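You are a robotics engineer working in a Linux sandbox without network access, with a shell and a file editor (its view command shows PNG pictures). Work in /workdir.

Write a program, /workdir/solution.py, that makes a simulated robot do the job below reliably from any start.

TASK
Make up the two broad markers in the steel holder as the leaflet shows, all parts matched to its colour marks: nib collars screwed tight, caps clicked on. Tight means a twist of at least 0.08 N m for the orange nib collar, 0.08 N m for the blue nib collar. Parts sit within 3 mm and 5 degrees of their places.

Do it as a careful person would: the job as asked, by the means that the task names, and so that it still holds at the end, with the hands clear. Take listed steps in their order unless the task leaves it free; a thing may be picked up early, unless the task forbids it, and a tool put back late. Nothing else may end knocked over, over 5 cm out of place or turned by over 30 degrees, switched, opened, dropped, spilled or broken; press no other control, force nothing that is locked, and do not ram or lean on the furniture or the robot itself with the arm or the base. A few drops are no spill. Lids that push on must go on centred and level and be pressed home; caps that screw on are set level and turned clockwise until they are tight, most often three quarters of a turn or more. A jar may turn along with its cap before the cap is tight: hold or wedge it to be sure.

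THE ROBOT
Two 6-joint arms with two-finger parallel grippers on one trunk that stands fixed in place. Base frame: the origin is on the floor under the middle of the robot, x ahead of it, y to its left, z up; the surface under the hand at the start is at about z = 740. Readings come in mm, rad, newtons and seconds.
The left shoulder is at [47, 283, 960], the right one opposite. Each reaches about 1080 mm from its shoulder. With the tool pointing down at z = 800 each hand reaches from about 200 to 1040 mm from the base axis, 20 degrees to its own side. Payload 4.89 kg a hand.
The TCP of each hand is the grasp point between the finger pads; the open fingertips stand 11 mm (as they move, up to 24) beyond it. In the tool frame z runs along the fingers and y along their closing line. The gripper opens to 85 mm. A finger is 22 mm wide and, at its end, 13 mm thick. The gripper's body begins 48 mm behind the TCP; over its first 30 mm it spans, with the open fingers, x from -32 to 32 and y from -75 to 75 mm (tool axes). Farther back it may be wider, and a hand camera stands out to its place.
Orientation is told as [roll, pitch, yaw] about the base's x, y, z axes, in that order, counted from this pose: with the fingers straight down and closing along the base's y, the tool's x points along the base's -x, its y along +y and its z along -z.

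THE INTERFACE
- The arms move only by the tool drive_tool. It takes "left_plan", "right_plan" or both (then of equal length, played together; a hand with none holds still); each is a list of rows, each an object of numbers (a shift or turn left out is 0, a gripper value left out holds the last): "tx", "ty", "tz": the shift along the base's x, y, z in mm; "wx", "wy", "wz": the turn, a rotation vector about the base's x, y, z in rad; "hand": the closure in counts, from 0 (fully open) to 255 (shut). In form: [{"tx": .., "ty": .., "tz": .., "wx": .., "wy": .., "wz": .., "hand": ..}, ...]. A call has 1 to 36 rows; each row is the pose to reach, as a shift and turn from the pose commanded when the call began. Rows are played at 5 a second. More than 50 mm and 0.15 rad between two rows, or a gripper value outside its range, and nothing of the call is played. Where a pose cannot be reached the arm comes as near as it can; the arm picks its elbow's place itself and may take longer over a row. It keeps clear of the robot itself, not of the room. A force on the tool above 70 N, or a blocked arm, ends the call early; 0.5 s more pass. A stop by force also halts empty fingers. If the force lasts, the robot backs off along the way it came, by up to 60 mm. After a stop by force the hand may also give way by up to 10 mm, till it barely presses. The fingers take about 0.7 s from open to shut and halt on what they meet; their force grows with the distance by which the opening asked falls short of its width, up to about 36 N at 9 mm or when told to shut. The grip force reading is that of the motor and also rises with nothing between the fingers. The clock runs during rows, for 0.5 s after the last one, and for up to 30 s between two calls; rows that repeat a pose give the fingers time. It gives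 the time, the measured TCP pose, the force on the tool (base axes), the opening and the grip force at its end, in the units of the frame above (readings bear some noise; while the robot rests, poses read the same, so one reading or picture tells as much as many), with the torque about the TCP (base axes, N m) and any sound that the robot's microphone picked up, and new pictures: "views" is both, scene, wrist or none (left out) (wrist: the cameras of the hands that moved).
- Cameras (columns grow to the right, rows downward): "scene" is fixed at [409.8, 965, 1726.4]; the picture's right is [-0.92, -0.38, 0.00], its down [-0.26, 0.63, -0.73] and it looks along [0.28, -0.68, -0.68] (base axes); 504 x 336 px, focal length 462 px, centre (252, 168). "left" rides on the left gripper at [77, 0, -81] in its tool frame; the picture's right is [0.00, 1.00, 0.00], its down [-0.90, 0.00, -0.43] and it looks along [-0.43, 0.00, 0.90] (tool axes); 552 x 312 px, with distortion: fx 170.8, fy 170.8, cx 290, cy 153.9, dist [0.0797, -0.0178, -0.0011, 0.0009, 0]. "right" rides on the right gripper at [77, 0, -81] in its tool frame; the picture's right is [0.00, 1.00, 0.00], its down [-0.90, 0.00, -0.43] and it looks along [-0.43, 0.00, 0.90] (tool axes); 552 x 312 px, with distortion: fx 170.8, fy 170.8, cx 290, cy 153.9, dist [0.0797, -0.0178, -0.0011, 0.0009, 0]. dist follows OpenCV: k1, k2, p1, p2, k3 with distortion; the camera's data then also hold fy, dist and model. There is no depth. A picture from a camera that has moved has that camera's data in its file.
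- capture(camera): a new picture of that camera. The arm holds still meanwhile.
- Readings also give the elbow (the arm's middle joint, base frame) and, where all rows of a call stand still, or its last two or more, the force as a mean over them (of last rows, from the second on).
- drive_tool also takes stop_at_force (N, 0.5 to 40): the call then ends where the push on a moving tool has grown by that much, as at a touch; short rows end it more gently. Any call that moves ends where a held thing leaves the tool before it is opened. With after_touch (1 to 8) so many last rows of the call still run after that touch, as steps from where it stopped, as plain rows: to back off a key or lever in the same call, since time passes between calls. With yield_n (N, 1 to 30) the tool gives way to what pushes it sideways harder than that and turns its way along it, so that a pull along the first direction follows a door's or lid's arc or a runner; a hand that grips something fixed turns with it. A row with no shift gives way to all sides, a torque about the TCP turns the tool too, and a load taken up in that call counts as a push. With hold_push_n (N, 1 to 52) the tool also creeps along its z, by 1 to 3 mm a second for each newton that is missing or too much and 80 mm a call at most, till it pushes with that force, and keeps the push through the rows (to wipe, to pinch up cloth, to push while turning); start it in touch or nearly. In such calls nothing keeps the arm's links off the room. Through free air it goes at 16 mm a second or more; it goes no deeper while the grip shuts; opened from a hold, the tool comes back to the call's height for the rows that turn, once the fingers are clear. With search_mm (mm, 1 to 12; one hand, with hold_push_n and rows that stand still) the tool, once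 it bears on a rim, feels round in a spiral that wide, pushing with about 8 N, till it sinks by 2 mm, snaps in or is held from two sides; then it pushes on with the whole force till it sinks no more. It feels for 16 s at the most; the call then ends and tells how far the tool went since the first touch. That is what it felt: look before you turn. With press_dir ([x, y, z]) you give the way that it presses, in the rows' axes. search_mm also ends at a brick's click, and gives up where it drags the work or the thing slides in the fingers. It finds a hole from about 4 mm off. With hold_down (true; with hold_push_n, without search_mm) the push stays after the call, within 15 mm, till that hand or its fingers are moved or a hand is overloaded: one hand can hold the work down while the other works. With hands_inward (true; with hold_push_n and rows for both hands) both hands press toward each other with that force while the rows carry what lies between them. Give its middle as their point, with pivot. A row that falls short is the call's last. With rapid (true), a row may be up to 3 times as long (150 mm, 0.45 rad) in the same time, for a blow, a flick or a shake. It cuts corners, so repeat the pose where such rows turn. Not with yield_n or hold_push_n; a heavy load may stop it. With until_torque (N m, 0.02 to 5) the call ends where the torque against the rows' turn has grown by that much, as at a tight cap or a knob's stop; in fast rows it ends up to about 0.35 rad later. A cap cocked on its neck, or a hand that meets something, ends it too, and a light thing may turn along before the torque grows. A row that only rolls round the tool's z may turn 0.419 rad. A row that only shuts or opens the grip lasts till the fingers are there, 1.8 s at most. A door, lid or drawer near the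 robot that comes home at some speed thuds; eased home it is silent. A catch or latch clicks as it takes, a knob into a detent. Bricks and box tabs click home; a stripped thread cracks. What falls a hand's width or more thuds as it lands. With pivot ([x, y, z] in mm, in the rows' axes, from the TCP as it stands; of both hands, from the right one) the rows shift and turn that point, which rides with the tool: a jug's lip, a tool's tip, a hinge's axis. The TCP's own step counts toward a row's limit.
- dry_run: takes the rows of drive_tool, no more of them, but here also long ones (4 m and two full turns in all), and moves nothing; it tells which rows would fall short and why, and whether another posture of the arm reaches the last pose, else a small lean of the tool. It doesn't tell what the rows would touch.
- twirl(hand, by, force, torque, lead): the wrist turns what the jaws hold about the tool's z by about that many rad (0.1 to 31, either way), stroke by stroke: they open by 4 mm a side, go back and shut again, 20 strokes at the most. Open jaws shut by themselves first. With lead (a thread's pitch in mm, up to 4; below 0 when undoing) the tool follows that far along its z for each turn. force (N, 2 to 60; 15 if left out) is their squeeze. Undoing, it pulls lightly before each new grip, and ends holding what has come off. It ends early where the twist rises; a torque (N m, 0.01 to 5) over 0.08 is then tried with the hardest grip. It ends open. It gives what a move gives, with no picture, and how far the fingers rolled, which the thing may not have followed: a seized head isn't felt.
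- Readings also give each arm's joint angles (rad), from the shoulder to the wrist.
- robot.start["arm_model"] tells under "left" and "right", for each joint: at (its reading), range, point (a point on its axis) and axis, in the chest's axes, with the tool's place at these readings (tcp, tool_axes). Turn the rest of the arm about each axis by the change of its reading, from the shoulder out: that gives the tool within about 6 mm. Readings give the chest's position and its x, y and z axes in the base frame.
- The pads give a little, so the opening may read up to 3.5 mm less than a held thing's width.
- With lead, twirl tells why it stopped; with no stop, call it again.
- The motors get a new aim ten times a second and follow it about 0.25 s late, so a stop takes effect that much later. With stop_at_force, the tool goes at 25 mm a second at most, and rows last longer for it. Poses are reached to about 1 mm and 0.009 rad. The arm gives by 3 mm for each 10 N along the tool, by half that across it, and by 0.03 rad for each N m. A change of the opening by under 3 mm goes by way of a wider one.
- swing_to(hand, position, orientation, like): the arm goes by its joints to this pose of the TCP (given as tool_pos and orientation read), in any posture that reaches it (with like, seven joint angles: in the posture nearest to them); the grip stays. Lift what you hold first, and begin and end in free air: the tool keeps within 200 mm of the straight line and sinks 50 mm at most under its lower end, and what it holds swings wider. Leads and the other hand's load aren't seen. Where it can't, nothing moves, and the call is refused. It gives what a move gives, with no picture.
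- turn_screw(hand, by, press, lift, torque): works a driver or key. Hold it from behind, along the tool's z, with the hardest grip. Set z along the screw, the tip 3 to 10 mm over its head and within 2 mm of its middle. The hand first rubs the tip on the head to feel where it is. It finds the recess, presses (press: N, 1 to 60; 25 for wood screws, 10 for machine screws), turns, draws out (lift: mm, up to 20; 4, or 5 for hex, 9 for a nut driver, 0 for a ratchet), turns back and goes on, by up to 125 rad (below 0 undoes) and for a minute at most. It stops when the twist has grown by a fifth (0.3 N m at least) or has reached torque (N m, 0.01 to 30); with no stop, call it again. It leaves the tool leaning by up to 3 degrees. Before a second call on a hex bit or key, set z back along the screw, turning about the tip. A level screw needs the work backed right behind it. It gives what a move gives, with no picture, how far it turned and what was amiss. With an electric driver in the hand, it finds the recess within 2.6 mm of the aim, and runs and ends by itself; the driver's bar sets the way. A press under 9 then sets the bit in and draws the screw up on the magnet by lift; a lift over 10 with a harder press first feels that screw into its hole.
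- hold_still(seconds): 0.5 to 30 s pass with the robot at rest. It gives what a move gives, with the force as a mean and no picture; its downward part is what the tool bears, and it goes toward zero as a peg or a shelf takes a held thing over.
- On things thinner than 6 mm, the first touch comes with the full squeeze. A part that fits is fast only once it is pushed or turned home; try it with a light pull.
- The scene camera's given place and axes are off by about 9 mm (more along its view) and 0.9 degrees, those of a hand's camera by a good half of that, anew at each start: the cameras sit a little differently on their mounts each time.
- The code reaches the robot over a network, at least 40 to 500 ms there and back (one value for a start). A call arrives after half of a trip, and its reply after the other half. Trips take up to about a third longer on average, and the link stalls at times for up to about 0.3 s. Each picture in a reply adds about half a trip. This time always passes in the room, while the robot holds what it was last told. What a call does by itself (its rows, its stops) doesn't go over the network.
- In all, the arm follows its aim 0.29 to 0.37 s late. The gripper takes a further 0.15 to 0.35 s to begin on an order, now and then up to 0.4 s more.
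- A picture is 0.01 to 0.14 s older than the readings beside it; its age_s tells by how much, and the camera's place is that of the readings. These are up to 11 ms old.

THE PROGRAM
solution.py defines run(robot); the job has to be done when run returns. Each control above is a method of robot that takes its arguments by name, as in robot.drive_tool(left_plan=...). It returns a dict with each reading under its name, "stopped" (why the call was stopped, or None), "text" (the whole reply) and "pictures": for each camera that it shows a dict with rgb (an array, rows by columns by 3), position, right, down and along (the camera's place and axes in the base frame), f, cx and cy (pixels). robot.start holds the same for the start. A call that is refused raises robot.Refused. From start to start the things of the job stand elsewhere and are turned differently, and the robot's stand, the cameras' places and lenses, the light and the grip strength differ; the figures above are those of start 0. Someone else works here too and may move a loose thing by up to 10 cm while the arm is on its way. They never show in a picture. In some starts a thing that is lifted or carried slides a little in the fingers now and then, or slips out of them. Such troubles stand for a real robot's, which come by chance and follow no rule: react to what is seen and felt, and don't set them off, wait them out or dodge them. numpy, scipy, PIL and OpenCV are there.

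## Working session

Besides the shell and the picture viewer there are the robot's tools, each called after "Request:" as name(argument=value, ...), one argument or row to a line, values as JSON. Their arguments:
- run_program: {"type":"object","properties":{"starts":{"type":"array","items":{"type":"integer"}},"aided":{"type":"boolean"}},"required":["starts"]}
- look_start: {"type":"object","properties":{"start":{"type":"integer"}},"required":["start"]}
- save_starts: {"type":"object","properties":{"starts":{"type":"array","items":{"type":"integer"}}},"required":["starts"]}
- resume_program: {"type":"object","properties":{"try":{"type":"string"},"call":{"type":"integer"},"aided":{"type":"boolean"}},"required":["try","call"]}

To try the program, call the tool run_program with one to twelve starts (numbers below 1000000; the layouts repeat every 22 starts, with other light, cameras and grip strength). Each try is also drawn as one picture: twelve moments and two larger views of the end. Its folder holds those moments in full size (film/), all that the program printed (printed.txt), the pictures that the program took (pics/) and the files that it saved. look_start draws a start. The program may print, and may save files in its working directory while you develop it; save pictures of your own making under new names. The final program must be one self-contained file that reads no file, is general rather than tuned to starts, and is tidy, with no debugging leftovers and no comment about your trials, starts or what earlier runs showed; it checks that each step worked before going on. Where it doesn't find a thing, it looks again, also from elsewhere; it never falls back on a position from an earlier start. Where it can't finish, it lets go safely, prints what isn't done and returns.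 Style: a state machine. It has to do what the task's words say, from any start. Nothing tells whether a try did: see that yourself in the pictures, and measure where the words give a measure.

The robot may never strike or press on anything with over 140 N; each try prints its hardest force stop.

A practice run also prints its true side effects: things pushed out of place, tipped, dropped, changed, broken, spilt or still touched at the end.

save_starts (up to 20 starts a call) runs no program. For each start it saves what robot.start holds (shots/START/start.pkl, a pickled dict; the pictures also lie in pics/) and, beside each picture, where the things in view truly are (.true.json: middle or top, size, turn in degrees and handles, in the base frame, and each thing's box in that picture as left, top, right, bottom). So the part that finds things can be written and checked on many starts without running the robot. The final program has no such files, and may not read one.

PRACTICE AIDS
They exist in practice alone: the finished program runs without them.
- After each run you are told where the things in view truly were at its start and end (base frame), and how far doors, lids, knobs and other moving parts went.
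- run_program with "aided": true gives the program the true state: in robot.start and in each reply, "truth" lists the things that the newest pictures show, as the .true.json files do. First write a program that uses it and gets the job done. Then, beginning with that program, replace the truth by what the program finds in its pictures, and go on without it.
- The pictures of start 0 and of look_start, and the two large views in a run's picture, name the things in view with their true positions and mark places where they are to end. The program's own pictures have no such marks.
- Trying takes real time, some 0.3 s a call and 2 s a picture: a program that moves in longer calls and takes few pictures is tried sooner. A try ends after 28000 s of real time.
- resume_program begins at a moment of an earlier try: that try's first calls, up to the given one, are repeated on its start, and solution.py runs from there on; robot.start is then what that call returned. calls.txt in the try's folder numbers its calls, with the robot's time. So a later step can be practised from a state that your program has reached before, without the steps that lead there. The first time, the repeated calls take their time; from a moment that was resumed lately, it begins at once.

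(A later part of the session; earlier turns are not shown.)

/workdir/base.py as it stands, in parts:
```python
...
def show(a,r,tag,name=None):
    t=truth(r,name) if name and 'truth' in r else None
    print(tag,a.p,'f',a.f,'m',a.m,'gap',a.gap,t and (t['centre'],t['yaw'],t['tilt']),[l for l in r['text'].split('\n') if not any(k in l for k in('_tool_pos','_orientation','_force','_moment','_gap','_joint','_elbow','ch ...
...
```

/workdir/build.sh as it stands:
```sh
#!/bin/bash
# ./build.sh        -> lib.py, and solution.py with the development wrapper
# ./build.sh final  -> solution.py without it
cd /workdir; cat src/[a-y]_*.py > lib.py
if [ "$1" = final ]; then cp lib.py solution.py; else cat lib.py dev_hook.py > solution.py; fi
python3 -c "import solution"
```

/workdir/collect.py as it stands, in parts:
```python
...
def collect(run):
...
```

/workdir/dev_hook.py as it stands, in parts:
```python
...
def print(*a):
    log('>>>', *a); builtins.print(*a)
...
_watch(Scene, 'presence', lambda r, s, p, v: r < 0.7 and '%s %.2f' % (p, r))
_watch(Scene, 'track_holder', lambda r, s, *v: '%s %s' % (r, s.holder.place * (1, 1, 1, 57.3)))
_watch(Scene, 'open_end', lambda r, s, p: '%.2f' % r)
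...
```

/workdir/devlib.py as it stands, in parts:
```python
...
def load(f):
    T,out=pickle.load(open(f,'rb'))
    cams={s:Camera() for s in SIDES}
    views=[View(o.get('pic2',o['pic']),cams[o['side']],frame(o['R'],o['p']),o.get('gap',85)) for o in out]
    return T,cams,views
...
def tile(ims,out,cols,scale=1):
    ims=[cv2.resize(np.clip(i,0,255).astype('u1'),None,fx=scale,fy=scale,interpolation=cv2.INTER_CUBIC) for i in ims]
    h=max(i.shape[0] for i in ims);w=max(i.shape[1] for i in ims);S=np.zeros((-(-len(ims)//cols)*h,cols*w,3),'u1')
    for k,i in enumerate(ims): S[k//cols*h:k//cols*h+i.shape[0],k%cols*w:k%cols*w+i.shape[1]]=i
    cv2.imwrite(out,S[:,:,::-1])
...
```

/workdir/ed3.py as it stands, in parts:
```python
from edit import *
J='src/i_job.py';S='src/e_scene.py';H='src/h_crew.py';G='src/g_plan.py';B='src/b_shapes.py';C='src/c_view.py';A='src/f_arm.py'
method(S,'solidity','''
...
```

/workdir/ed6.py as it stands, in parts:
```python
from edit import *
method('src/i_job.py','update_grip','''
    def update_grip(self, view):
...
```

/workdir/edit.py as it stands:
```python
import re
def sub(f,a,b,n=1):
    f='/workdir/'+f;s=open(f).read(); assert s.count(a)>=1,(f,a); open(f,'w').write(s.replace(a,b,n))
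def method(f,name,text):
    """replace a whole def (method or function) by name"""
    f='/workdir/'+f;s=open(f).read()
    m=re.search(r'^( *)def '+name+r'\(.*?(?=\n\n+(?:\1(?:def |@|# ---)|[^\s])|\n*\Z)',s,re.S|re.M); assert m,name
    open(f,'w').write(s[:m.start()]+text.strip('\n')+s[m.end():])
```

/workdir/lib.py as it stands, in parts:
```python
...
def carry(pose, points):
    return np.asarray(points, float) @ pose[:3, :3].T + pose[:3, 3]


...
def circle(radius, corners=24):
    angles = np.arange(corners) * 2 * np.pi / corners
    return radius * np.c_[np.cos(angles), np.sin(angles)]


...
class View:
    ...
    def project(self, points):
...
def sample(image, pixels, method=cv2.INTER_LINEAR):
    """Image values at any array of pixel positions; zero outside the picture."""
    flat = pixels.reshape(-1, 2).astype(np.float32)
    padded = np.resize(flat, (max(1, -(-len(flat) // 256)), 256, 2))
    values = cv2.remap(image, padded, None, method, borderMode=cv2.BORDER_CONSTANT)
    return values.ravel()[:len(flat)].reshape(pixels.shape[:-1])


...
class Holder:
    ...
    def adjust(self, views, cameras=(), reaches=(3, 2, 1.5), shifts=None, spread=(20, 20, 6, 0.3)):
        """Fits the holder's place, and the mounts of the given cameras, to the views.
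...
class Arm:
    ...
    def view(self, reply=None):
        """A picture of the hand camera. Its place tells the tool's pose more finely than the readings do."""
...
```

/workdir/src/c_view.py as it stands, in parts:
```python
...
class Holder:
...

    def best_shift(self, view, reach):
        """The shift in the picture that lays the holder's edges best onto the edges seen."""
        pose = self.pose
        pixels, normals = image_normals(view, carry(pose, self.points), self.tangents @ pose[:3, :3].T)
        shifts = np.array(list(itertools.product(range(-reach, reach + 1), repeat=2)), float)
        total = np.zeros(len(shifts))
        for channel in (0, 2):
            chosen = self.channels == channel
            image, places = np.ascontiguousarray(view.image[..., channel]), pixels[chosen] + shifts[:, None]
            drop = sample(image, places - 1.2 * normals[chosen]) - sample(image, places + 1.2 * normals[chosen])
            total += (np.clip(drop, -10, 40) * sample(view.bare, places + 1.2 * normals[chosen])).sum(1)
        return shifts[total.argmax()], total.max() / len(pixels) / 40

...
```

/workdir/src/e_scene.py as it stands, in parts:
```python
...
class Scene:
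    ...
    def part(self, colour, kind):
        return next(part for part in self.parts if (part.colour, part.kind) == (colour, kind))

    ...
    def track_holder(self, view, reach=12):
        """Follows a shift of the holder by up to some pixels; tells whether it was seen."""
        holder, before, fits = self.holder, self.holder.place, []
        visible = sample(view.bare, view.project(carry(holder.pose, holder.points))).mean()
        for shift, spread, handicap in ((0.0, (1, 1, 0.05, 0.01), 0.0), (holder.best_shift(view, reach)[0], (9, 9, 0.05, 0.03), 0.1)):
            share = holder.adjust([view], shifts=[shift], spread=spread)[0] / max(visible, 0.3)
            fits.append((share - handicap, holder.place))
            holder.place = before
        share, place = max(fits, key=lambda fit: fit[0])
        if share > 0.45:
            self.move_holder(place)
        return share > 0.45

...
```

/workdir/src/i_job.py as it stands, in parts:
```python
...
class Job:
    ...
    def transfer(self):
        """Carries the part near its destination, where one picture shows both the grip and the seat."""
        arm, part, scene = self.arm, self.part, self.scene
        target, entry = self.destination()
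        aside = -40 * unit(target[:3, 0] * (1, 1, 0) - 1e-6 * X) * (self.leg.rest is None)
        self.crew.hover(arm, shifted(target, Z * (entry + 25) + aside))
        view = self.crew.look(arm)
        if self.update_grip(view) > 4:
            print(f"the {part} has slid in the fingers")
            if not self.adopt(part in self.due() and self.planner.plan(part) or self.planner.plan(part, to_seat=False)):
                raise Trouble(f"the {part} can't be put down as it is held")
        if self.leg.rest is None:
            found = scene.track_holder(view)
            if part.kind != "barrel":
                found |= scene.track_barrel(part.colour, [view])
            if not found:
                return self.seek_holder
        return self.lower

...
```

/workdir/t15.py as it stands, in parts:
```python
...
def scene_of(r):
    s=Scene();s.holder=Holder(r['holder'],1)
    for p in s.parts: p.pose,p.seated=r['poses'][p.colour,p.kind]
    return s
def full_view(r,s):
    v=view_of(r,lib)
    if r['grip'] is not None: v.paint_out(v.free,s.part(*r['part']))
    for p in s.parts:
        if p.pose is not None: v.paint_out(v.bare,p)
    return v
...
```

Request:
run_program(
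  starts=[15,16,17,18,19,20,21,22,24,25],
  aided=true,
)

```text
start 15: the program ran to its end; ended at 729 s after 228 calls; force stops 0; side effects: none; picture: runs/018_start15/film.png
truly, at the start (base frame, mm): orange marker barrel middle [798.0, 38.0, 793.0], turned -109.0 degrees; orange ink cartridge middle [841.0, 43.0, 798.0], turned -90.0 degrees; blue marker barrel middle [675.0, 248.0, 793.0], turned -108.0 degrees; blue ink cartridge middle [841.0, 107.0, 798.0], turned -90.0 degrees; orange nib collar middle [609.0, 122.0, 767.0], turned 103.0 degrees; orange broad marker cap middle [795.0, -37.0, 766.0], turned -80.0 degrees; blue nib collar middle [724.0, -60.0, 775.0], turned -28.0 degrees; blue broad marker cap middle [725.0, 366.0, 758.0], turned 70.0 degrees; steel marker holder middle [726.0, 75.0, 766.0], turned -90.0 degrees
truly, at the end (base frame, mm): orange marker barrel middle [726.0, 115.0, 801.0], turned -90.0 degrees; blue marker barrel middle [725.0, 35.0, 801.0], turned 178.0 degrees; orange nib collar middle [726.0, 115.0, 863.0], turned 119.0 degrees; orange broad marker cap middle [726.0, 115.0, 879.0], turned -75.0 degrees; blue nib collar middle [725.0, 35.0, 863.0], turned 1.0 degrees; blue broad marker cap middle [725.0, 35.0, 879.0], turned 66.0 degrees
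the orange cap has slid in the fingers
both markers are made up
clock 729 calls 228 pics 63 cpu 95

start 16: the program ran to its end; ended at 820 s after 278 calls; force stops 0; side effects: none; picture: runs/018_start16/film.png
truly, at the start (base frame, mm): orange marker barrel middle [655.0, -197.0, 793.0], turned -2.0 degrees; orange ink cartridge middle [841.0, -7.0, 798.0], turned -90.0 degrees; blue marker barrel middle [942.0, 49.0, 756.0], turned 128.0 degrees; blue ink cartridge middle [841.0, 57.0, 798.0], turned -90.0 degrees; orange nib collar middle [723.0, 237.0, 775.0], turned 5.0 degrees; orange broad marker cap middle [653.0, 174.0, 766.0], turned 121.0 degrees; blue nib collar middle [612.0, 111.0, 767.0], turned 7.0 degrees; blue broad marker cap middle [852.0, 114.0, 766.0], turned 149.0 degrees; steel marker holder middle [726.0, 25.0, 766.0], turned -90.0 degrees
truly, at the end (base frame, mm): orange marker barrel middle [727.0, 64.0, 801.0], turned 0.0 degrees; blue marker barrel middle [726.0, -15.0, 801.0], turned -1.0 degrees; orange nib collar middle [727.0, 64.0, 863.0], turned 15.0 degrees; orange broad marker cap middle [727.0, 64.0, 879.0], turned 136.0 degrees; blue nib collar middle [726.0, -15.0, 863.0], turned 15.0 degrees; blue broad marker cap middle [726.0, -15.0, 879.0], turned -132.0 degrees
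both markers are made up
clock 820 calls 278 pics 66 cpu 112

start 17: the program ran to its end; ended at 701 s after 239 calls; force stops 0; side effects: none; picture: runs/018_start17/film.png
truly, at the start (base frame, mm): orange marker barrel middle [973.0, 239.0, 785.0], turned 22.0 degrees; orange ink cartridge middle [891.0, 93.0, 798.0], turned -90.0 degrees; blue marker barrel middle [708.0, 211.0, 793.0], turned -13.0 degrees; blue ink cartridge middle [891.0, 157.0, 798.0], turned -90.0 degrees; orange nib collar middle [939.0, 301.0, 775.0], turned 105.0 degrees; orange broad marker cap middle [690.0, 144.0, 766.0], turned 29.0 degrees; blue nib collar middle [660.0, -17.0, 767.0], turned 93.0 degrees; blue broad marker cap middle [822.0, -80.0, 766.0], turned 116.0 degrees; steel marker holder middle [776.0, 125.0, 766.0], turned -90.0 degrees; marker project board middle [816.0, 125.0, 757.0], turned -90.0 degrees
truly, at the end (base frame, mm): orange marker barrel middle [777.0, 165.0, 801.0], turned -2.0 degrees; blue marker barrel middle [776.0, 85.0, 801.0], turned -92.0 degrees; orange nib collar middle [777.0, 165.0, 863.0], turned 102.0 degrees; orange broad marker cap middle [777.0, 165.0, 879.0], turned 75.0 degrees; blue nib collar middle [776.0, 85.0, 863.0], turned 107.0 degrees; blue broad marker cap middle [776.0, 85.0, 879.0], turned 137.0 degrees
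both markers are made up
clock 701 calls 239 pics 63 cpu 84

start 18: the program ran to its end; ended at 797 s after 234 calls; force stops 0; side effects: none; picture: runs/018_start18/film.png
truly, at the start (base frame, mm): orange marker barrel middle [892.0, 101.0, 793.0], turned -54.0 degrees; orange ink cartridge middle [841.0, 43.0, 798.0], turned -90.0 degrees; blue marker barrel middle [752.0, 197.0, 793.0], turned -107.0 degrees; blue ink cartridge middle [841.0, 107.0, 798.0], turned -90.0 degrees; orange nib collar middle [652.0, -21.0, 775.0], turned -1.0 degrees; orange broad marker cap middle [850.0, -15.0, 766.0], turned 178.0 degrees; blue nib collar middle [747.0, -151.0, 775.0], turned 95.0 degrees; blue broad marker cap middle [676.0, 304.0, 766.0], turned 64.0 degrees; steel marker holder middle [726.0, 75.0, 766.0], turned -90.0 degrees; marker project board middle [766.0, 75.0, 757.0], turned -90.0 degrees
truly, at the end (base frame, mm): orange marker barrel middle [726.0, 115.0, 801.0], turned -92.0 degrees; blue marker barrel middle [726.0, 35.0, 801.0], turned 89.0 degrees; orange nib collar middle [726.0, 115.0, 863.0], turned 27.0 degrees; orange broad marker cap middle [726.0, 115.0, 879.0], turned 99.0 degrees; blue nib collar middle [726.0, 35.0, 863.0], turned 87.0 degrees; blue broad marker cap middle [726.0, 35.0, 879.0], turned 60.0 degrees
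both markers are made up
clock 797 calls 234 pics 63 cpu 92

start 19: the program ran to its end; ended at 744 s after 249 calls; force stops 0; side effects: mk cap blue is still touched; picture: runs/018_start19/film.png
truly, at the start (base frame, mm): orange marker barrel middle [833.0, -293.0, 793.0], turned 42.0 degrees; orange ink cartridge middle [841.0, -107.0, 798.0], turned -90.0 degrees; blue marker barrel middle [659.0, -153.0, 793.0], turned 167.0 degrees; blue ink cartridge middle [841.0, -43.0, 798.0], turned -90.0 degrees; orange nib collar middle [832.0, 150.0, 775.0], turned -32.0 degrees; orange broad marker cap middle [620.0, 6.0, 758.0], turned 14.0 degrees; blue nib collar middle [881.0, -59.0, 775.0], turned -62.0 degrees; blue broad marker cap middle [614.0, -65.0, 755.0], turned -93.0 degrees; steel marker holder middle [726.0, -75.0, 766.0], turned -90.0 degrees
truly, at the end (base frame, mm): orange marker barrel middle [727.0, -35.0, 801.0], turned -1.0 degrees; blue marker barrel middle [727.0, -115.0, 801.0], turned 88.0 degrees; blue ink cartridge middle [727.0, -115.0, 808.0], turned -71.0 degrees; orange nib collar middle [727.0, -35.0, 863.0], turned -19.0 degrees; orange broad marker cap middle [727.0, -35.0, 879.0], turned 9.0 degrees; blue nib collar middle [727.0, -115.0, 863.0], turned -64.0 degrees; blue broad marker cap middle [672.0, -75.0, 930.0], turned -145.0 degrees; steel marker holder middle [727.0, -75.0, 766.0], turned -90.0 degrees; marker project board middle [766.0, -75.0, 757.0], turned -90.0 degrees
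transfer: the blue cap left the fingers
Traceback (most recent call last):
  File "solution.py", line 1905, in run
    Job(spy).run()
    ~~~~~~~~~~~~^^
  File "solution.py", line 1442, in run
    state = state()
  File "solution.py", line 1891, in state
    return old(job)
  File "solution.py", line 1667, in seek_holder
    if self.scene.track_holder(view, reach=40):
       ~~~~~~~~~~~~~~~~~~~~~~~^^^^^^^^^^^^^^^^
  File "solution.py", line 1869, in new
    t = fmt(r, *a, **k)
TypeError: <lambda>() got an unexpected keyword argument 'reach'

clock 744 calls 249 pics 68 cpu 96

start 20: the program ran to its end; ended at 748 s after 250 calls; force stops 0; side effects: none; picture: runs/018_start20/film.png
truly, at the start (base frame, mm): orange marker barrel middle [917.0, -104.0, 785.0], turned 90.0 degrees; orange ink cartridge middle [841.0, 43.0, 798.0], turned -90.0 degrees; blue marker barrel middle [647.0, 233.0, 793.0], turned -73.0 degrees; blue ink cartridge middle [841.0, 107.0, 798.0], turned -90.0 degrees; orange nib collar middle [700.0, 203.0, 775.0], turned 34.0 degrees; orange broad marker cap middle [673.0, -82.0, 766.0], turned 25.0 degrees; blue nib collar middle [615.0, -79.0, 767.0], turned 153.0 degrees; blue broad marker cap middle [824.0, -36.0, 766.0], turned -75.0 degrees; steel marker holder middle [726.0, 75.0, 766.0], turned -90.0 degrees; marker project board middle [766.0, 75.0, 757.0], turned -90.0 degrees
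truly, at the end (base frame, mm): orange marker barrel middle [726.0, 115.0, 801.0], turned 89.0 degrees; blue marker barrel middle [726.0, 35.0, 801.0], turned -2.0 degrees; orange nib collar middle [726.0, 115.0, 863.0], turned 59.0 degrees; orange broad marker cap middle [726.0, 115.0, 879.0], turned 56.0 degrees; blue nib collar middle [726.0, 35.0, 863.0], turned 147.0 degrees; blue broad marker cap middle [726.0, 35.0, 879.0], turned -97.0 degrees
the blue cap is no longer where it was
both markers are made up
clock 748 calls 250 pics 64 cpu 94

start 21: the program ran to its end; ended at 997 s after 305 calls; force stops 0; side effects: none; picture: runs/018_start21/film.png
truly, at the start (base frame, mm): orange marker barrel middle [717.0, -183.0, 793.0], turned -166.0 degrees; orange ink cartridge middle [841.0, -57.0, 798.0], turned -90.0 degrees; blue marker barrel middle [923.0, 55.0, 785.0], turned 19.0 degrees; blue ink cartridge middle [841.0, 7.0, 798.0], turned -90.0 degrees; orange nib collar middle [695.0, 186.0, 775.0], turned -115.0 degrees; orange broad marker cap middle [922.0, -79.0, 758.0], turned 25.0 degrees; blue nib collar middle [646.0, -84.0, 775.0], turned 176.0 degrees; blue broad marker cap middle [809.0, 180.0, 766.0], turned 53.0 degrees; steel marker holder middle [726.0, -25.0, 766.0], turned -90.0 degrees; marker project board middle [766.0, -25.0, 757.0], turned -90.0 degrees
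truly, at the end (base frame, mm): orange marker barrel middle [727.0, 15.0, 801.0], turned -180.0 degrees; blue marker barrel middle [726.0, -65.0, 801.0], turned -91.0 degrees; orange nib collar middle [727.0, 15.0, 863.0], turned -105.0 degrees; orange broad marker cap middle [727.0, 15.0, 879.0], turned 16.0 degrees; blue nib collar middle [726.0, -65.0, 863.0], turned 153.0 degrees; blue broad marker cap middle [726.0, -65.0, 879.0], turned 165.0 degrees
transfer: the blue cap left the fingers
approach: the planned grip no longer suits the blue cap
both markers are made up
clock 997 calls 305 pics 73 cpu 97

start 22: the program ran to its end; ended at 857 s after 266 calls; force stops 0; side effects: none; picture: runs/018_start22/film.png
truly, at the start (base frame, mm): orange marker barrel middle [719.0, -227.0, 756.0], turned 170.0 degrees; orange ink cartridge middle [841.0, 43.0, 798.0], turned -90.0 degrees; blue marker barrel middle [781.0, -117.0, 793.0], turned -15.0 degrees; blue ink cartridge middle [841.0, 107.0, 798.0], turned -90.0 degrees; orange nib collar middle [664.0, 360.0, 767.0], turned 64.0 degrees; orange broad marker cap middle [795.0, 115.0, 766.0], turned 117.0 degrees; blue nib collar middle [918.0, -33.0, 767.0], turned -174.0 degrees; blue broad marker cap middle [612.0, 207.0, 758.0], turned 75.0 degrees; steel marker holder middle [726.0, 75.0, 766.0], turned -90.0 degrees; marker project board middle [766.0, 75.0, 757.0], turned -90.0 degrees
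truly, at the end (base frame, mm): orange marker barrel middle [726.0, 115.0, 801.0], turned -91.0 degrees; blue marker barrel middle [726.0, 34.0, 801.0], turned 89.0 degrees; orange nib collar middle [726.0, 115.0, 863.0], turned 52.0 degrees; orange broad marker cap middle [726.0, 115.0, 879.0], turned -77.0 degrees; blue nib collar middle [726.0, 34.0, 863.0], turned -173.0 degrees; blue broad marker cap middle [726.0, 34.0, 879.0], turned 80.0 degrees
transfer: the orange cap left the fingers
both markers are made up
clock 856 calls 266 pics 68 cpu 109

start 24: the program ran to its end; ended at 713 s after 215 calls; force stops 0; side effects: mk cap orange is still touched; picture: runs/018_start24/film.png
truly, at the start (base frame, mm): orange marker barrel middle [741.0, -319.0, 785.0], turned -94.0 degrees; orange ink cartridge middle [841.0, -57.0, 798.0], turned -90.0 degrees; blue marker barrel middle [684.0, 163.0, 793.0], turned -105.0 degrees; blue ink cartridge middle [841.0, 7.0, 798.0], turned -90.0 degrees; orange nib collar middle [750.0, 137.0, 775.0], turned -179.0 degrees; orange broad marker cap middle [600.0, -83.0, 754.0], turned 84.0 degrees; blue nib collar middle [787.0, -39.0, 775.0], turned -173.0 degrees; blue broad marker cap middle [885.0, 172.0, 766.0], turned 172.0 degrees; steel marker holder middle [726.0, -25.0, 766.0], turned -90.0 degrees
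truly, at the end (base frame, mm): orange marker barrel middle [726.0, 15.0, 801.0], turned -92.0 degrees; blue marker barrel middle [725.0, -65.0, 801.0], turned 179.0 degrees; orange nib collar middle [726.0, 15.0, 863.0], turned -168.0 degrees; orange broad marker cap middle [682.0, -56.0, 935.0], turned 88.0 degrees; blue nib collar middle [725.0, -65.0, 863.0], turned -175.0 degrees; blue broad marker cap middle [885.0, 172.0, 766.0], turned 172.0 degrees; steel marker holder middle [726.0, -25.0, 766.0], turned -91.0 degrees; marker project board middle [766.0, -25.0, 757.0], turned -90.0 degrees; broad marker leaflet middle [1075.0, -38.0, 873.0], turned -88.0 degrees
the blue barrel has slid in the fingers
Traceback (most recent call last):
  File "solution.py", line 1905, in run
    Job(spy).run()
    ~~~~~~~~~~~~^^
  File "solution.py", line 1442, in run
    state = state()
  File "solution.py", line 1891, in state
    return old(job)
  File "solution.py", line 1667, in seek_holder
    if self.scene.track_holder(view, reach=40):
       ~~~~~~~~~~~~~~~~~~~~~~~^^^^^^^^^^^^^^^^
  File "solution.py", line 1869, in new
    t = fmt(r, *a, **k)
TypeError: <lambda>() got an unexpected keyword argument 'reach'

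clock 713 calls 215 pics 56 cpu 89

start 25: the program ran to its end; ended at 852 s after 287 calls; force stops 0; side effects: mk cap blue is still touched; picture: runs/018_start25/film.png
truly, at the start (base frame, mm): orange marker barrel middle [786.0, -152.0, 793.0], turned 30.0 degrees; orange ink cartridge middle [841.0, -57.0, 798.0], turned -90.0 degrees; blue marker barrel middle [955.0, 112.0, 756.0], turned -173.0 degrees; blue ink cartridge middle [841.0, 7.0, 798.0], turned -90.0 degrees; orange nib collar middle [642.0, 78.0, 775.0], turned 94.0 degrees; orange broad marker cap middle [931.0, -76.0, 758.0], turned -58.0 degrees; blue nib collar middle [667.0, -236.0, 775.0], turned 68.0 degrees; blue broad marker cap middle [916.0, -199.0, 755.0], turned 90.0 degrees; steel marker holder middle [726.0, -25.0, 766.0], turned -90.0 degrees; marker project board middle [766.0, -25.0, 757.0], turned -90.0 degrees
truly, at the end (base frame, mm): orange marker barrel middle [727.0, 13.0, 801.0], turned 1.0 degrees; blue marker barrel middle [726.0, -67.0, 801.0], turned 0.0 degrees; orange nib collar middle [727.0, 13.0, 863.0], turned 120.0 degrees; orange broad marker cap middle [727.0, 13.0, 879.0], turned -70.0 degrees; blue nib collar middle [726.0, -67.0, 863.0], turned 70.0 degrees; blue broad marker cap middle [676.0, 0.0, 935.0], turned 90.0 degrees; steel marker holder middle [726.0, -27.0, 766.0], turned -90.0 degrees; marker project board middle [766.0, -26.0, 757.0], turned -90.0 degrees
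Traceback (most recent call last):
  File "solution.py", line 1905, in run
    Job(spy).run()
    ~~~~~~~~~~~~^^
  File "solution.py", line 1442, in run
    state = state()
  File "solution.py", line 1891, in state
    return old(job)
  File "solution.py", line 1667, in seek_holder
    if self.scene.track_holder(view, reach=40):
       ~~~~~~~~~~~~~~~~~~~~~~~^^^^^^^^^^^^^^^^
  File "solution.py", line 1869, in new
    t = fmt(r, *a, **k)
TypeError: <lambda>() got an unexpected keyword argument 'reach'

clock 852 calls 287 pics 68 cpu 105
```

```bash
cd /workdir && sed -i "s/lambda r, s, \*v: '%s %s' % (r, s.holder/lambda r, s, *v, **k: '%s %s' % (r, s.holder/" dev_hook.py && ./build.sh && for s in 19 24 25; do echo == $s; tail -32 runs/018_start$s/log.txt | grep -v "^  File\|^    [a-zA-Z~]\|~~\|aim-pose" | cut -c1-180 | head -18; done; ls runs/018_start19/pics | tail -4
```

```text
== 19
[723s cpu 95] TRANSFER blue cap
    #244 drive r 4  [ 731.9 -233.7  800.8] f [ 0.4  0.5 -0.2] gap 29.7  
    #245 drive r 35  [ 690.4 -230.   813.9] f [0.7 0.1 0.5] gap 29.7  
    #246 drive r 18  [ 750.7 -113.8  948. ] f [-0.8  0.4  1. ] gap 29.7  
    #247 drive r 1 {'views': 'wrist'} [ 750.7 -113.8  948. ] f [ 0.3 -0.7 -0.2] gap 29.7  pic 67
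      .see_grip 0.82 middle [ 3.6  0.3 21.5] pitch -60.2
      .update_grip 0.2 grip [ 3.8  0.3 21.5]
      .track_holder False [726.8 -74.6 784.5  -0.3]
      .track_barrel False [ 725.9 -114.7  758.2]
      = blue cap belief-truth [ 0.5 -0.   0.9] tilt 0/1 age 0
[737s cpu 95] SEEK_HOLDER blue cap
    #248 drive r 25  [677.1 -75.4 952.2] f [-0.3  0.1 -0.6] gap 29.7  
    #249 drive r 1 {'views': 'wrist'} [677.1 -75.5 952.3] f [ 0.4  0.5 -0.1] gap 29.7  pic 68
      = blue cap belief-truth [ 1.3 -0.2  1.1] tilt 60/59 age 0
>>> Traceback (most recent call last):
TypeError: <lambda>() got an unexpected keyword argument 'reach'

== 24
    #212 drive l 1 {'views': 'wrist'} [755.4  63.8 949.2] f [ 0.  -0.4 -0.6] gap 29.5  pic 55
      .see_grip 0.70 middle [-4.4  0.2 21.7] pitch 60.2
      .best_fit n=12 share 0.71
      .see_grip 0.71 middle [-4.4  0.2 21.7] pitch 60.2
      .best_fit n=22 share 0.70
      .see_grip 0.70 middle [-4.2  0.2 21.2] pitch 60.4
      .update_grip 0.5 grip [-3.9  0.2 21.6]
      .track_holder False [727.5 -25.  785.1  -0.6]
      .track_barrel False [727.6  15.4 757.2]
      = orange cap belief-truth [0.9 0.8 0.8] tilt 0/1 age 0
[698s cpu 87] SEEK_HOLDER orange cap
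    #213 drive l 35  [699.9 -20.3 955.3] f [ 0.4 -0.5 -0.8] gap 29.5  
    #214 drive l 18  [674.4 -59.3 956.7] f [ 0.2  0.1 -0.4] gap 29.5  
    #215 drive l 1 {'views': 'wrist'} [674.4 -59.3 956.7] f [-0.2  0.2 -0.7] gap 29.5  pic 56
      = orange cap belief-truth [0.8 0.1 1.4] tilt 62/62 age 0
>>> Traceback (most recent call last):
TypeError: <lambda>() got an unexpected keyword argument 'reach'

== 25
    #284 drive r 23  [746.2 -68.1 947.6] f [ 1.  -0.2  0.2] gap 29.8  
    #285 drive r 1 {'views': 'wrist'} [746.2 -68.1 947.6] f [-0.8 -0.7  0.1] gap 29.8  pic 67
      .see_grip 0.69 middle [ 4.8 -0.8 22.9] pitch -60.4
      .best_fit n=12 share 0.71
      .see_grip 0.71 middle [ 5.  -0.7 23. ] pitch -60.4
      .best_fit n=22 share 0.74
      .see_grip 0.74 middle [ 4.5 -0.8 23. ] pitch -57.8
      .update_grip 0.9 grip [ 4.  -0.8 22.4]
      .track_holder False [725.8 -27.5 783.7  -0.1]
      .track_barrel False [725.1 -67.1 755.7]
      = blue cap belief-truth [-0.3 -0.7  1.1] tilt 0/1 age 0
[842s cpu 103] SEEK_HOLDER blue cap
    #286 drive r 30  [673.3   8.5 956.4] f [ 0.9 -0.2  0.1] gap 29.8  
    #287 drive r 1 {'views': 'wrist'} [673.3   8.5 956.3] f [0.6 0.1 0.9] gap 29.8  pic 68
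      = blue cap belief-truth [ 0.2 -0.   0.3] tilt 62/62 age 0
>>> Traceback (most recent call last):
TypeError: <lambda>() got an unexpected keyword argument 'reach'

289_right.json
289_right.png
291_right.json
291_right.png
```

```bash
cd /workdir && cat devlib.py | head -60; for s in 19 24 25; do python3 collect.py 018_start$s; done
```

```text
from lib import *
import pickle,time
np.set_printoptions(precision=2,suppress=True,linewidth=200)
def load(f):
    T,out=pickle.load(open(f,'rb'))
    cams={s:Camera() for s in SIDES}
    views=[View(o.get('pic2',o['pic']),cams[o['side']],frame(o['R'],o['p']),o.get('gap',85)) for o in out]
    return T,cams,views
def load_cal(s):
    T,cams,views=load(f'data/{s}.pkl');h=spot_holder(views[:4]);sh=calibrate(h,views)
    return T,cams,views,h
def tile(ims,out,cols,scale=1):
    ims=[cv2.resize(np.clip(i,0,255).astype('u1'),None,fx=scale,fy=scale,interpolation=cv2.INTER_CUBIC) for i in ims]
    h=max(i.shape[0] for i in ims);w=max(i.shape[1] for i in ims);S=np.zeros((-(-len(ims)//cols)*h,cols*w,3),'u1')
    for k,i in enumerate(ims): S[k//cols*h:k//cols*h+i.shape[0],k%cols*w:k%cols*w+i.shape[1]]=i
    cv2.imwrite(out,S[:,:,::-1])
import json,glob
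def pngview(f,cam=None,gap=85):
    d=json.load(open(f.replace('.png','.json')));d={k:(np.array(v) if isinstance(v,list) else v) for k,v in d.items()}
    d['rgb']=cv2.imread(f)[:,:,::-1].copy()
    a=np.arcsin(0.4294);CR=np.array([[0,1,0],[-np.cos(a),0,-np.sin(a)],[-np.sin(a),0,np.cos(a)]]).T
    tool=frame(np.c_[d['right'],d['down'],d['along']],d['position'])@inverse(frame(CR,(77,0,-81.5)))
    return View(d,cam or Camera(),tool,gap)
def rectify(v,origin,ex,ey,xr,yr,k=6,grid=10):
    xs=np.arange(xr[0],xr[1],1/k);ys=np.arange(yr[1],yr[0],-1/k)
    P=np.array(origin)+xs[None,:,None]*np.array(ex)+ys[:,None,None]*np.array(ey)
    im=cv2.remap(v.image,v.project(P).astype('f4'),None,cv2.INTER_CUBIC);im=np.clip(im,0,255).astype('u1').copy()
    if grid:
      for x in range(int(np.ceil(xr[0]/grid))*grid,int(xr[1]),grid):
        for y in range(int(np.ceil(yr[0]/grid))*grid,int(yr[1]),grid):
            cv2.drawMarker(im,(int((x-xr[0])*k),int((yr[1]-y)*k)),(0,255,0) if x and y else (255,0,255),cv2.MARKER_CROSS,5)
    return im
def load_quick(s):
    T,cams,views=load(f'data/{s}.pkl');e,p=pickle.load(open(f'data/{s}.cal','rb'))
    for k in cams: cams[k].error=e[k]
    for v in views: v.update_pose()
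    return T,cams,views,Holder(p,1)
NAMES={'barrel':'marker barrel','cartridge':'ink cartridge','collar':'nib collar','cap':'broad marker cap'}
def draw_edges(v,parts,k=4,crop=None):
    im=cv2.resize(np.clip(v.image,0,255).astype('u1'),None,fx=k,fy=k,interpolation=cv2.INTER_CUBIC)
    for p in parts:
        if p.pose is None: continue
        _,px,n=colour_edges(v,p.shape,p.pose)
        for a,b in zip(px,n):
            a=(a+.5)*k-.5;cv2.circle(im,tuple(np.rint(a).astype(int)),1 if k>2 else 0,(0,255,0),-1)
    if crop is not None:
        c=(v.project(crop[0])+.5)*k;im=cv2.getRectSubPix(im,(crop[1],crop[1]),tuple(map(float,c)))
    return im
def load_any(s):
    import os
    if os.path.exists(f'data/{s}.cal'): return load_quick(s)
    T,cams,views=load(f'runs/006_start{s}/cal.pkl');c=T['steel marker holder']['centre'];h=Holder([c[0],c[1],784,0],1);calibrate(h,views)
    pickle.dump((T,[dict(o,pic=o['pic2']) for o in pickle.load(open(f'runs/006_start{s}/cal.pkl','rb'))[1]]),open(f'data/{s}.pkl','wb'))
    pickle.dump(({k:c.error for k,c in cams.items()},h.place),open(f'data/{s}.cal','wb'))
    return T,cams,views,h
class FakeRobot:
    def __init__(s,k=0): s.start=pickle.load(open(f'shots/{k}/start.pkl','rb'))
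def describe(leg):
    if leg is None: return 'NO PLAN'
    f=lambda T:'lean %.0f az %.0f yaw %.0f z %.0f'%(np.degrees(np.linalg.norm(lean_and_yaw(T)[0])),np.degrees(np.arctan2(T[1,2],T[0,2])) if T[2,2]>-.999 else 0,np.degrees(lean_and_yaw(T)[1]),T[2,3])
018_start19 65
018_start24 53
018_start25 65
```

```bash
cd /workdir && cat > t22.py <<'EOF'
from t15 import *
from devlib import *
ims=[]
for run in ('018_start19','018_start24','018_start25'):
    for r in collect(run)[-2:]:
        s=scene_of(r);v=full_view(r,s)
        im=cv2.resize(np.clip(v.image,0,255).astype('u1'),None,fx=1.5,fy=1.5,interpolation=cv2.INTER_CUBIC)
        px=v.project(carry(s.holder.pose,s.holder.points));b=sample(v.bare,px)
        for p,k in zip(px,b): cv2.circle(im,tuple(np.rint((p+.5)*1.5-.5).astype(int)),1,(0,255,0) if k>.9 else (255,0,255),-1)
        print(run,r['state'],b.mean(),s.holder.adjust([v],spread=(1,1,.05,.01)));ims.append(im)
tile(ims,'tmp/a.png',2)
EOF
python3 t22.py
```

```text
018_start19 transfer 0.0 [0.]
018_start19 seek_holder 0.37902832 [0.19]
018_start24 transfer 0.18781196 [0.13]
018_start24 seek_holder 0.4451565 [0.29]
018_start25 transfer 0.0 [0.]
018_start25 seek_holder 0.44000244 [0.28]
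```

View /workdir/tmp/a.png

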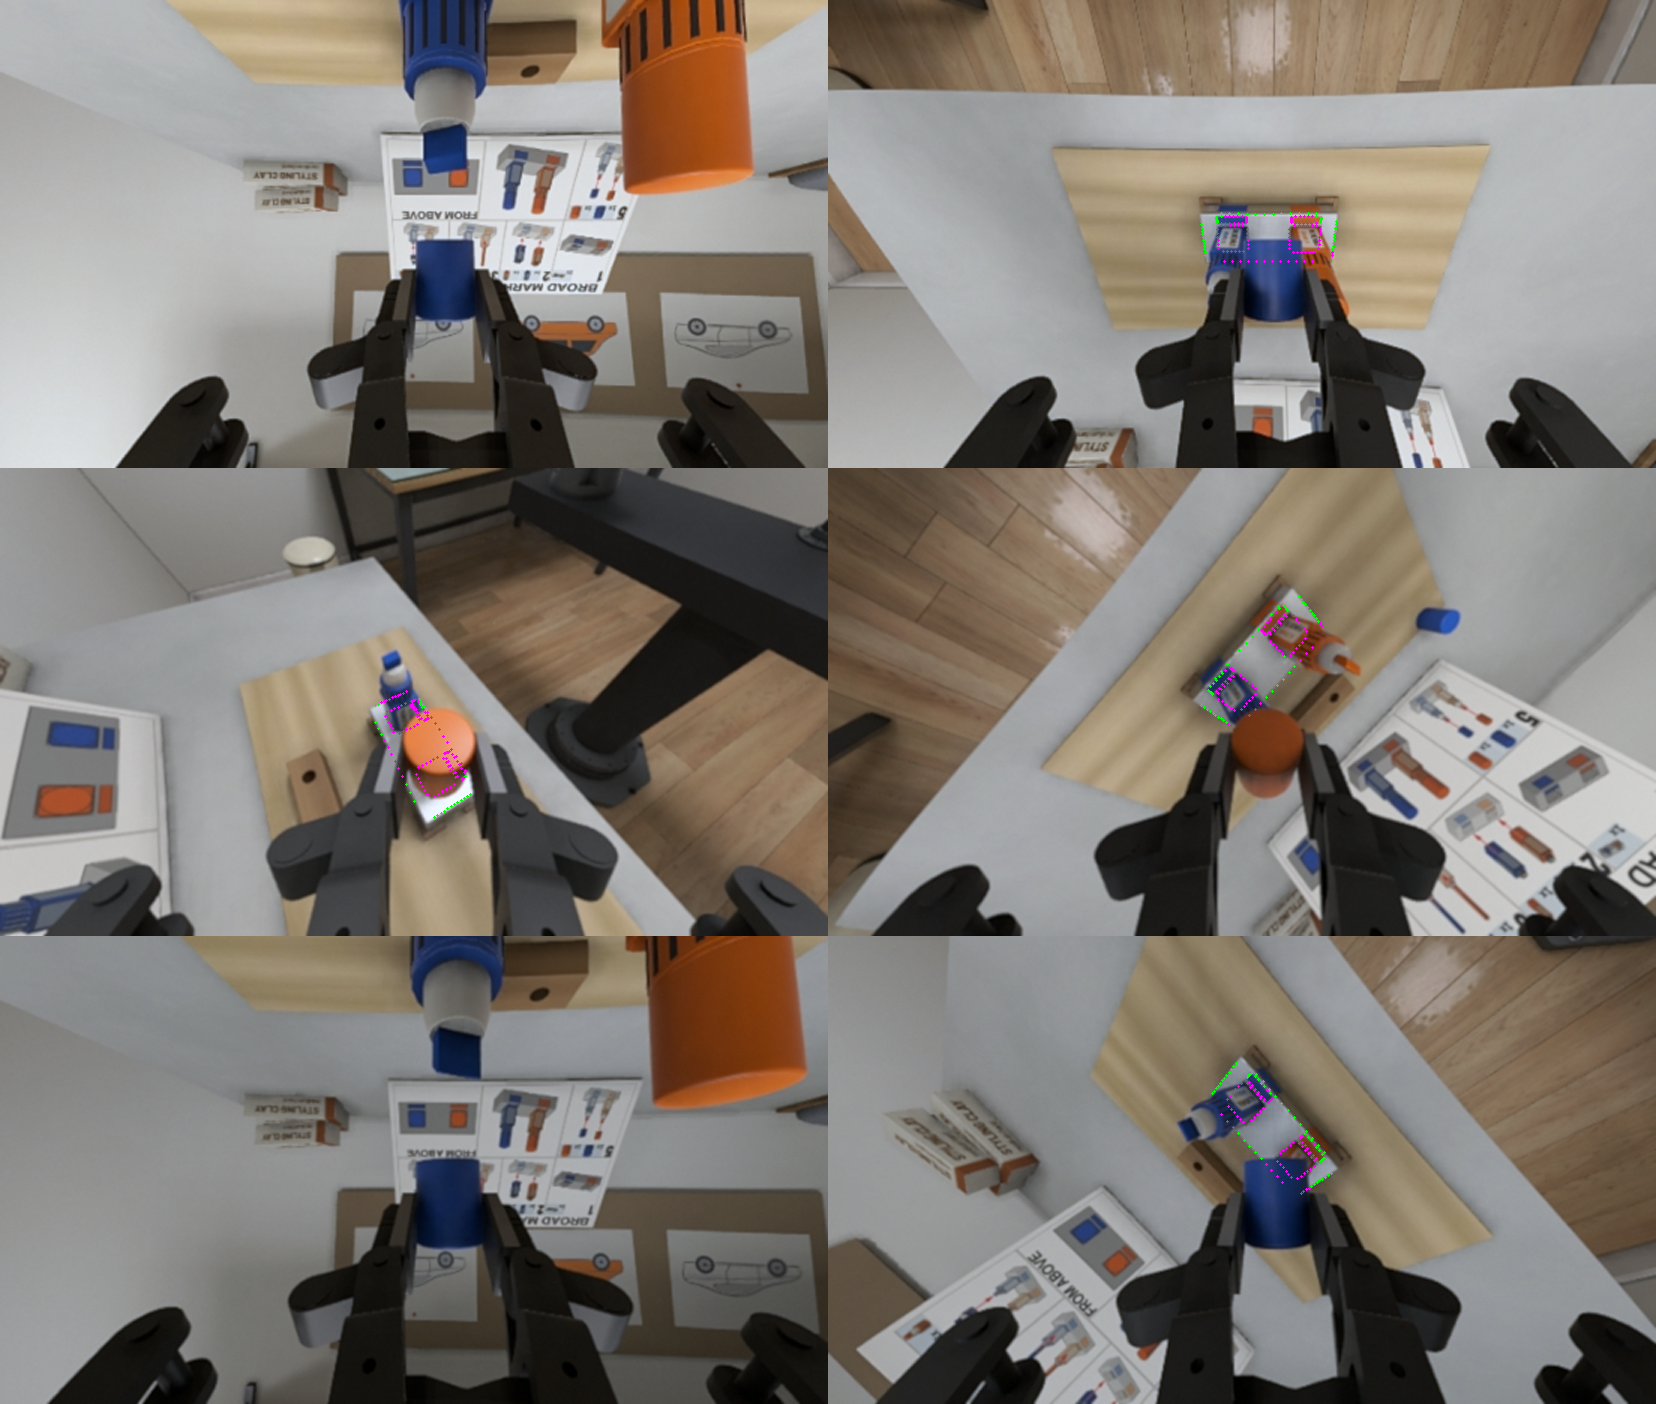

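```bash
cd /workdir && cat > ed8.py <<'EOF'
from edit import *
sub('src/e_scene.py','''        visible = sample(view.bare, view.project(carry(holder.pose, holder.points))).mean()
''','')
sub('src/e_scene.py','/ max(visible, 0.3)','/ max(holder.shown(view), 0.3)')
sub('src/c_view.py','''    def best_shift(self''','''    def shown(self, view):
        """The share of the holder's edges that a view should show."""
        return sample(view.bare, view.project(carry(self.pose, self.points))).mean()

    def best_shift(self''')
sub('src/i_job.py','''            if not found:
                return self.seek_holder''','''            if not found and (part.failures > 1 or scene.holder.shown(view) > 0.3):
                return self.seek_holder''')
EOF
python3 ed8.py && ./build.sh && cat show_truth.py | head -20; python3 - <<'EOF'
import json,glob,numpy as np
for s in range(22):
    T={}
    for f in glob.glob(f'/workdir/shots/{s}/pics/*.true.json')+glob.glob(f'/workdir/shots/{s}/*.true.json'):
        d=json.load(open(f)); d=d if isinstance(d,list) else d.get('things',d)
        for t in d: T[t['name']]=t
    h=np.array(T['steel marker holder']['centre']);l=T.get('broad marker leaflet')
    o='%2d H%s L%s '%(s,h[:2].round().astype(int),l and (list((np.array(l['centre'])-h)[:2].round().astype(int)),round(l['turn'])if 'turn' in l else ''))
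    for n,t in T.items():
        if any(k in n for k in('barrel','collar','cap')):
            c=np.array(t['centre'])-h;o+=' %s(%d,%d,%d)'%(n.split()[-1][:3],c[0],c[1],t['tilt'])
    print(o.replace('np.int64',''))
print(T['steel marker holder'],set(T))
EOF
```

```text
import json,glob,sys,pickle
for s in range(22):
    d={}
    for c in ('scene','left','right'):
        for t in json.load(open(f'shots/{s}/pics/000_{c}.true.json'))['things']:
            d.setdefault(t['name'],dict(t,seen=''))['seen']+=c[0]
    st=pickle.load(open(f'shots/{s}/start.pkl','rb'))
    print('START',s,st['left_tool_pos'],st['right_tool_pos'],st['pictures']['scene']['position'],st['pictures']['left']['f'],st['pictures']['right']['f'],st['pictures']['left']['rgb'].shape)
    for n in sorted(d):
        t=d[n]
        print('   %-26s'%n,t['centre'],t['size'],'yaw',t['yaw'],'tilt',t['tilt'],t['foot_top_z'],t['seen'],{k:v for k,v in t.items() if k not in('name','centre','size','yaw','tilt','foot_top_z','box','seen')} or '')
 0 H[726  75] LNone  bar(-7,-302,90) bar(55,-192,0) col(-62,285,0) cap(69,40,0) col(192,-108,0) cap(-114,132,0)
 1 H[726 125] LNone  bar(-74,-169,0) bar(161,212,0) col(145,156,0) cap(6,-298,0) col(209,-80,0) cap(199,10,0)
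 2 H[726 -25] LNone  bar(15,-294,0) bar(-42,188,0) col(24,162,0) cap(-126,-58,90) col(61,-14,0) cap(159,197,0)
 3 H[726 -25] LNone  bar(60,-127,0) bar(229,137,90) col(-84,103,0) cap(205,-51,0) col(-59,-211,0) cap(190,-174,90)
 4 H[776  75] LNone  bar(-19,-317,90) bar(59,136,0) col(-64,286,90) cap(149,-120,0) col(156,62,0) cap(-82,77,0)
 5 H[726 125] LNone  bar(-53,147,0) bar(23,261,0) col(-118,-62,0) cap(30,-203,0) col(-79,-121,0) cap(-89,28,0)
 6 H[726 -25] LNone  bar(194,-102,0) bar(126,-151,0) col(113,86,0) cap(-54,-128,0) col(205,-1,0) cap(-112,-135,0)
 7 H[776 -75] LNone  bar(78,-273,0) bar(-119,191,0) col(20,161,0) cap(110,78,0) col(233,-150,111) cap(81,252,89)
 8 H[726  75] LNone  bar(123,-128,0) bar(38,288,90) col(-34,288,90) cap(218,-25,0) col(-64,57,0) cap(204,-106,0)
 9 H[726 -25] LNone  bar(-79,-64,0) bar(236,103,90) col(151,297,111) cap(-106,-124,0) col(76,-278,0) cap(57,324,0)
10 H[726 -25] LNone  bar(-72,196,0) bar(99,292,0) col(151,31,0) cap(97,85,0) col(35,-288,0) cap(-108,19,17)
11 H[726  25] LNone  bar(203,122,0) bar(-86,82,0) col(79,222,0) cap(163,-12,0) col(58,-135,0) cap(128,-185,0)
12 H[726  75] LNone  bar(40,142,0) bar(45,207,0) col(-8,319,0) cap(-59,-23,0) col(63,-38,0) cap(75,40,0)
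13 H[776  25] LNone  bar(103,-308,90) bar(-61,180,0) col(141,91,0) cap(197,-40,0) col(90,-111,0) cap(139,253,89)
14 H[726 -25] LNone  bar(-116,-75,0) bar(104,107,0) col(-66,207,0) cap(35,-153,0) col(206,73,0) cap(46,139,0)
15 H[726  75] LNone  bar(72,-37,0) bar(-51,173,0) col(-117,47,0) cap(69,-112,0) col(-2,-135,0) cap(-1,291,0)
16 H[726  25] LNone  bar(-71,-222,0) bar(216,24,90) col(-3,212,0) cap(-73,149,0) col(-114,86,0) cap(126,89,0)
17 H[776 125] LNone  bar(197,114,0) bar(-68,86,0) col(163,176,0) cap(-86,19,0) col(-116,-142,0) cap(46,-205,0)
18 H[726  75] LNone  bar(166,26,0) bar(26,122,0) col(-74,-96,0) cap(124,-90,0) col(21,-226,0) cap(-50,229,0)
19 H[726 -75] LNone  bar(107,-218,0) bar(-67,-78,0) col(106,225,0) cap(-106,81,0) col(155,16,0) cap(-112,10,89)
20 H[726  75] LNone  bar(191,-179,0) bar(-79,158,0) col(-26,128,0) cap(-53,-157,0) col(-111,-154,0) cap(98,-111,0)
21 H[726 -25] LNone  bar(-9,-158,0) bar(197,80,0) col(-31,211,0) cap(196,-54,0) col(-80,-59,0) cap(83,205,0)
{'name': 'steel marker holder', 'centre': [726.0, -25.0, 766.0], 'size': [148.0, 62.0, 36.0], 'yaw': -90.0, 'tilt': 0, 'foot_top_z': [748.0, 784.0], 'box': [182, 168, 246, 194]} {'orange nib collar', 'orange broad marker cap', 'blue nib collar', 'blue marker barrel', 'steel marker holder', 'orange marker barrel', 'blue broad marker cap', 'marker project board', 'blue ink cartridge', 'orange ink cartridge'}
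```

```bash
cd /workdir && grep -ho "broad marker leaflet middle [^;]*" runs/*/*.txt | sort | uniq | head -5; ls runs/018_start24; python3 - <<'EOF'
import pickle,glob,numpy as np
for d in sorted(glob.glob('/workdir/runs/01[5-8]*')):
    rec=pickle.load(open(d+'/rec.pkl','rb'));T={}
    for r in rec:
        if not isinstance(r,str):
            for t in r.get('truth') or []: T.setdefault(t['name'],t)
    l=T.get('broad marker leaflet');h=T['steel marker holder']
    print(d[-7:],l and (np.array(l['centre'])-h['centre'],l['yaw']),end='; ')
print(l,[ (t['name'],t['centre'],t['size']) for t in T.values() if 'marker' not in t['name'] and 'collar' not in t['name'] and 'ink' not in t['name']])
print(rec[5]['text'][:1500])
EOF
```

```text
calls.txt
film
film.png
log.txt
pics
printed.txt
rec.pkl
solution.py
_start0 (array([352.,  33., 107.]), -99.0); _start1 (array([388.,  47., 107.]), -102.0); _start2 (array([349., -13., 107.]), -88.0); _start3 (array([437.,  74., 107.]), -92.0); _start3 (array([437.,  74., 107.]), -92.0); _start4 (array([402., 100., 107.]), -81.0); _start6 (array([384.,  89., 107.]), -94.0); _start7 (array([438.,  39., 107.]), -91.0); _start8 (array([380.,  23., 107.]), -99.0); _start9 (array([406.,  72., 107.]), -89.0); start10 (array([414.,  51., 107.]), -92.0); start11 (array([420.,   0., 107.]), -96.0); start12 (array([353.,  61., 107.]), -80.0); start13 (array([356.,  82., 107.]), -86.0); start14 (array([387.,  81., 107.]), -103.0); start15 (array([383.,  -5., 107.]), -107.0); start16 (array([360.,  91., 107.]), -93.0); _start9 (array([406.,  72., 107.]), -89.0); start15 (array([383.,  -5., 107.]), -107.0); start16 (array([360.,  91., 107.]), -93.0); start17 (array([373.,  82., 107.]), -98.0); start18 (array([391., 104., 107.]), -90.0); start19 (array([389.,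  77., 107.]), -92.0); start20 (array([424.,  34., 107.]), -89.0); start21 (array([423.,   6., 107.]), -85.0); start22 (array([352.,  33., 107.]), -99.0); start24 (array([349., -13., 107.]), -88.0); start25 (array([437.,  74., 107.]), -92.0); {'name': 'broad marker leaflet', 'centre': [1163.0, 49.0, 873.0], 'size': [420.0, 193.0, 265.0], 'yaw': -92.0, 'tilt': 0, 'foot_top_z': [740.0, 1005.0]} [('sealed clay carton', [1171.0, -365.0, 762.0], [170.0, 50.0, 45.0])]
clock: 10.5
left_tool_pos: [839.7, 199.5, 1005.1]
left_orientation: [0.0, 0.0, 0.0]
left_force: [1.2, -1.1, 0.6]
left_mean force: [0.01, -0.18, 0.17]
left_moment: [0.0, 0.01, 0.01]
left_finger_gap: 85.1
left_gripper_force: 0.1
left_joint angles: [0.11, 0.808, 0.0, 0.78, 1.588, 1.571, 0.108]
left_elbow: [363.9, 377.3, 1252.9]
right_tool_pos: [520.9, -469.7, 1008.8]
right_orientation: [-0.004, -0.002, 0.0]
right_force: [-0.6, -0.7, -0.7]
right_mean force: [0.01, -0.11, -0.19]
right_moment: [-0.02, 0.01, 0.01]
right_finger_gap: 85.3
right_gripper_force: 0.1
right_joint angles: [-0.4, -0.059, 0.0, 1.977, 1.92, 1.573, -0.4]
right_elbow: [40.1, -404.8, 1384.8]
left joints allow a turn about the tool's z of: [3.142, -2.793]
chest position: [0.1, 0.1, 959.9]
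chest axes: [[1.0, 0.0, 0.0], [0.0, 1.0, 0.0], [0.0, 0.0, 1.0]]
```

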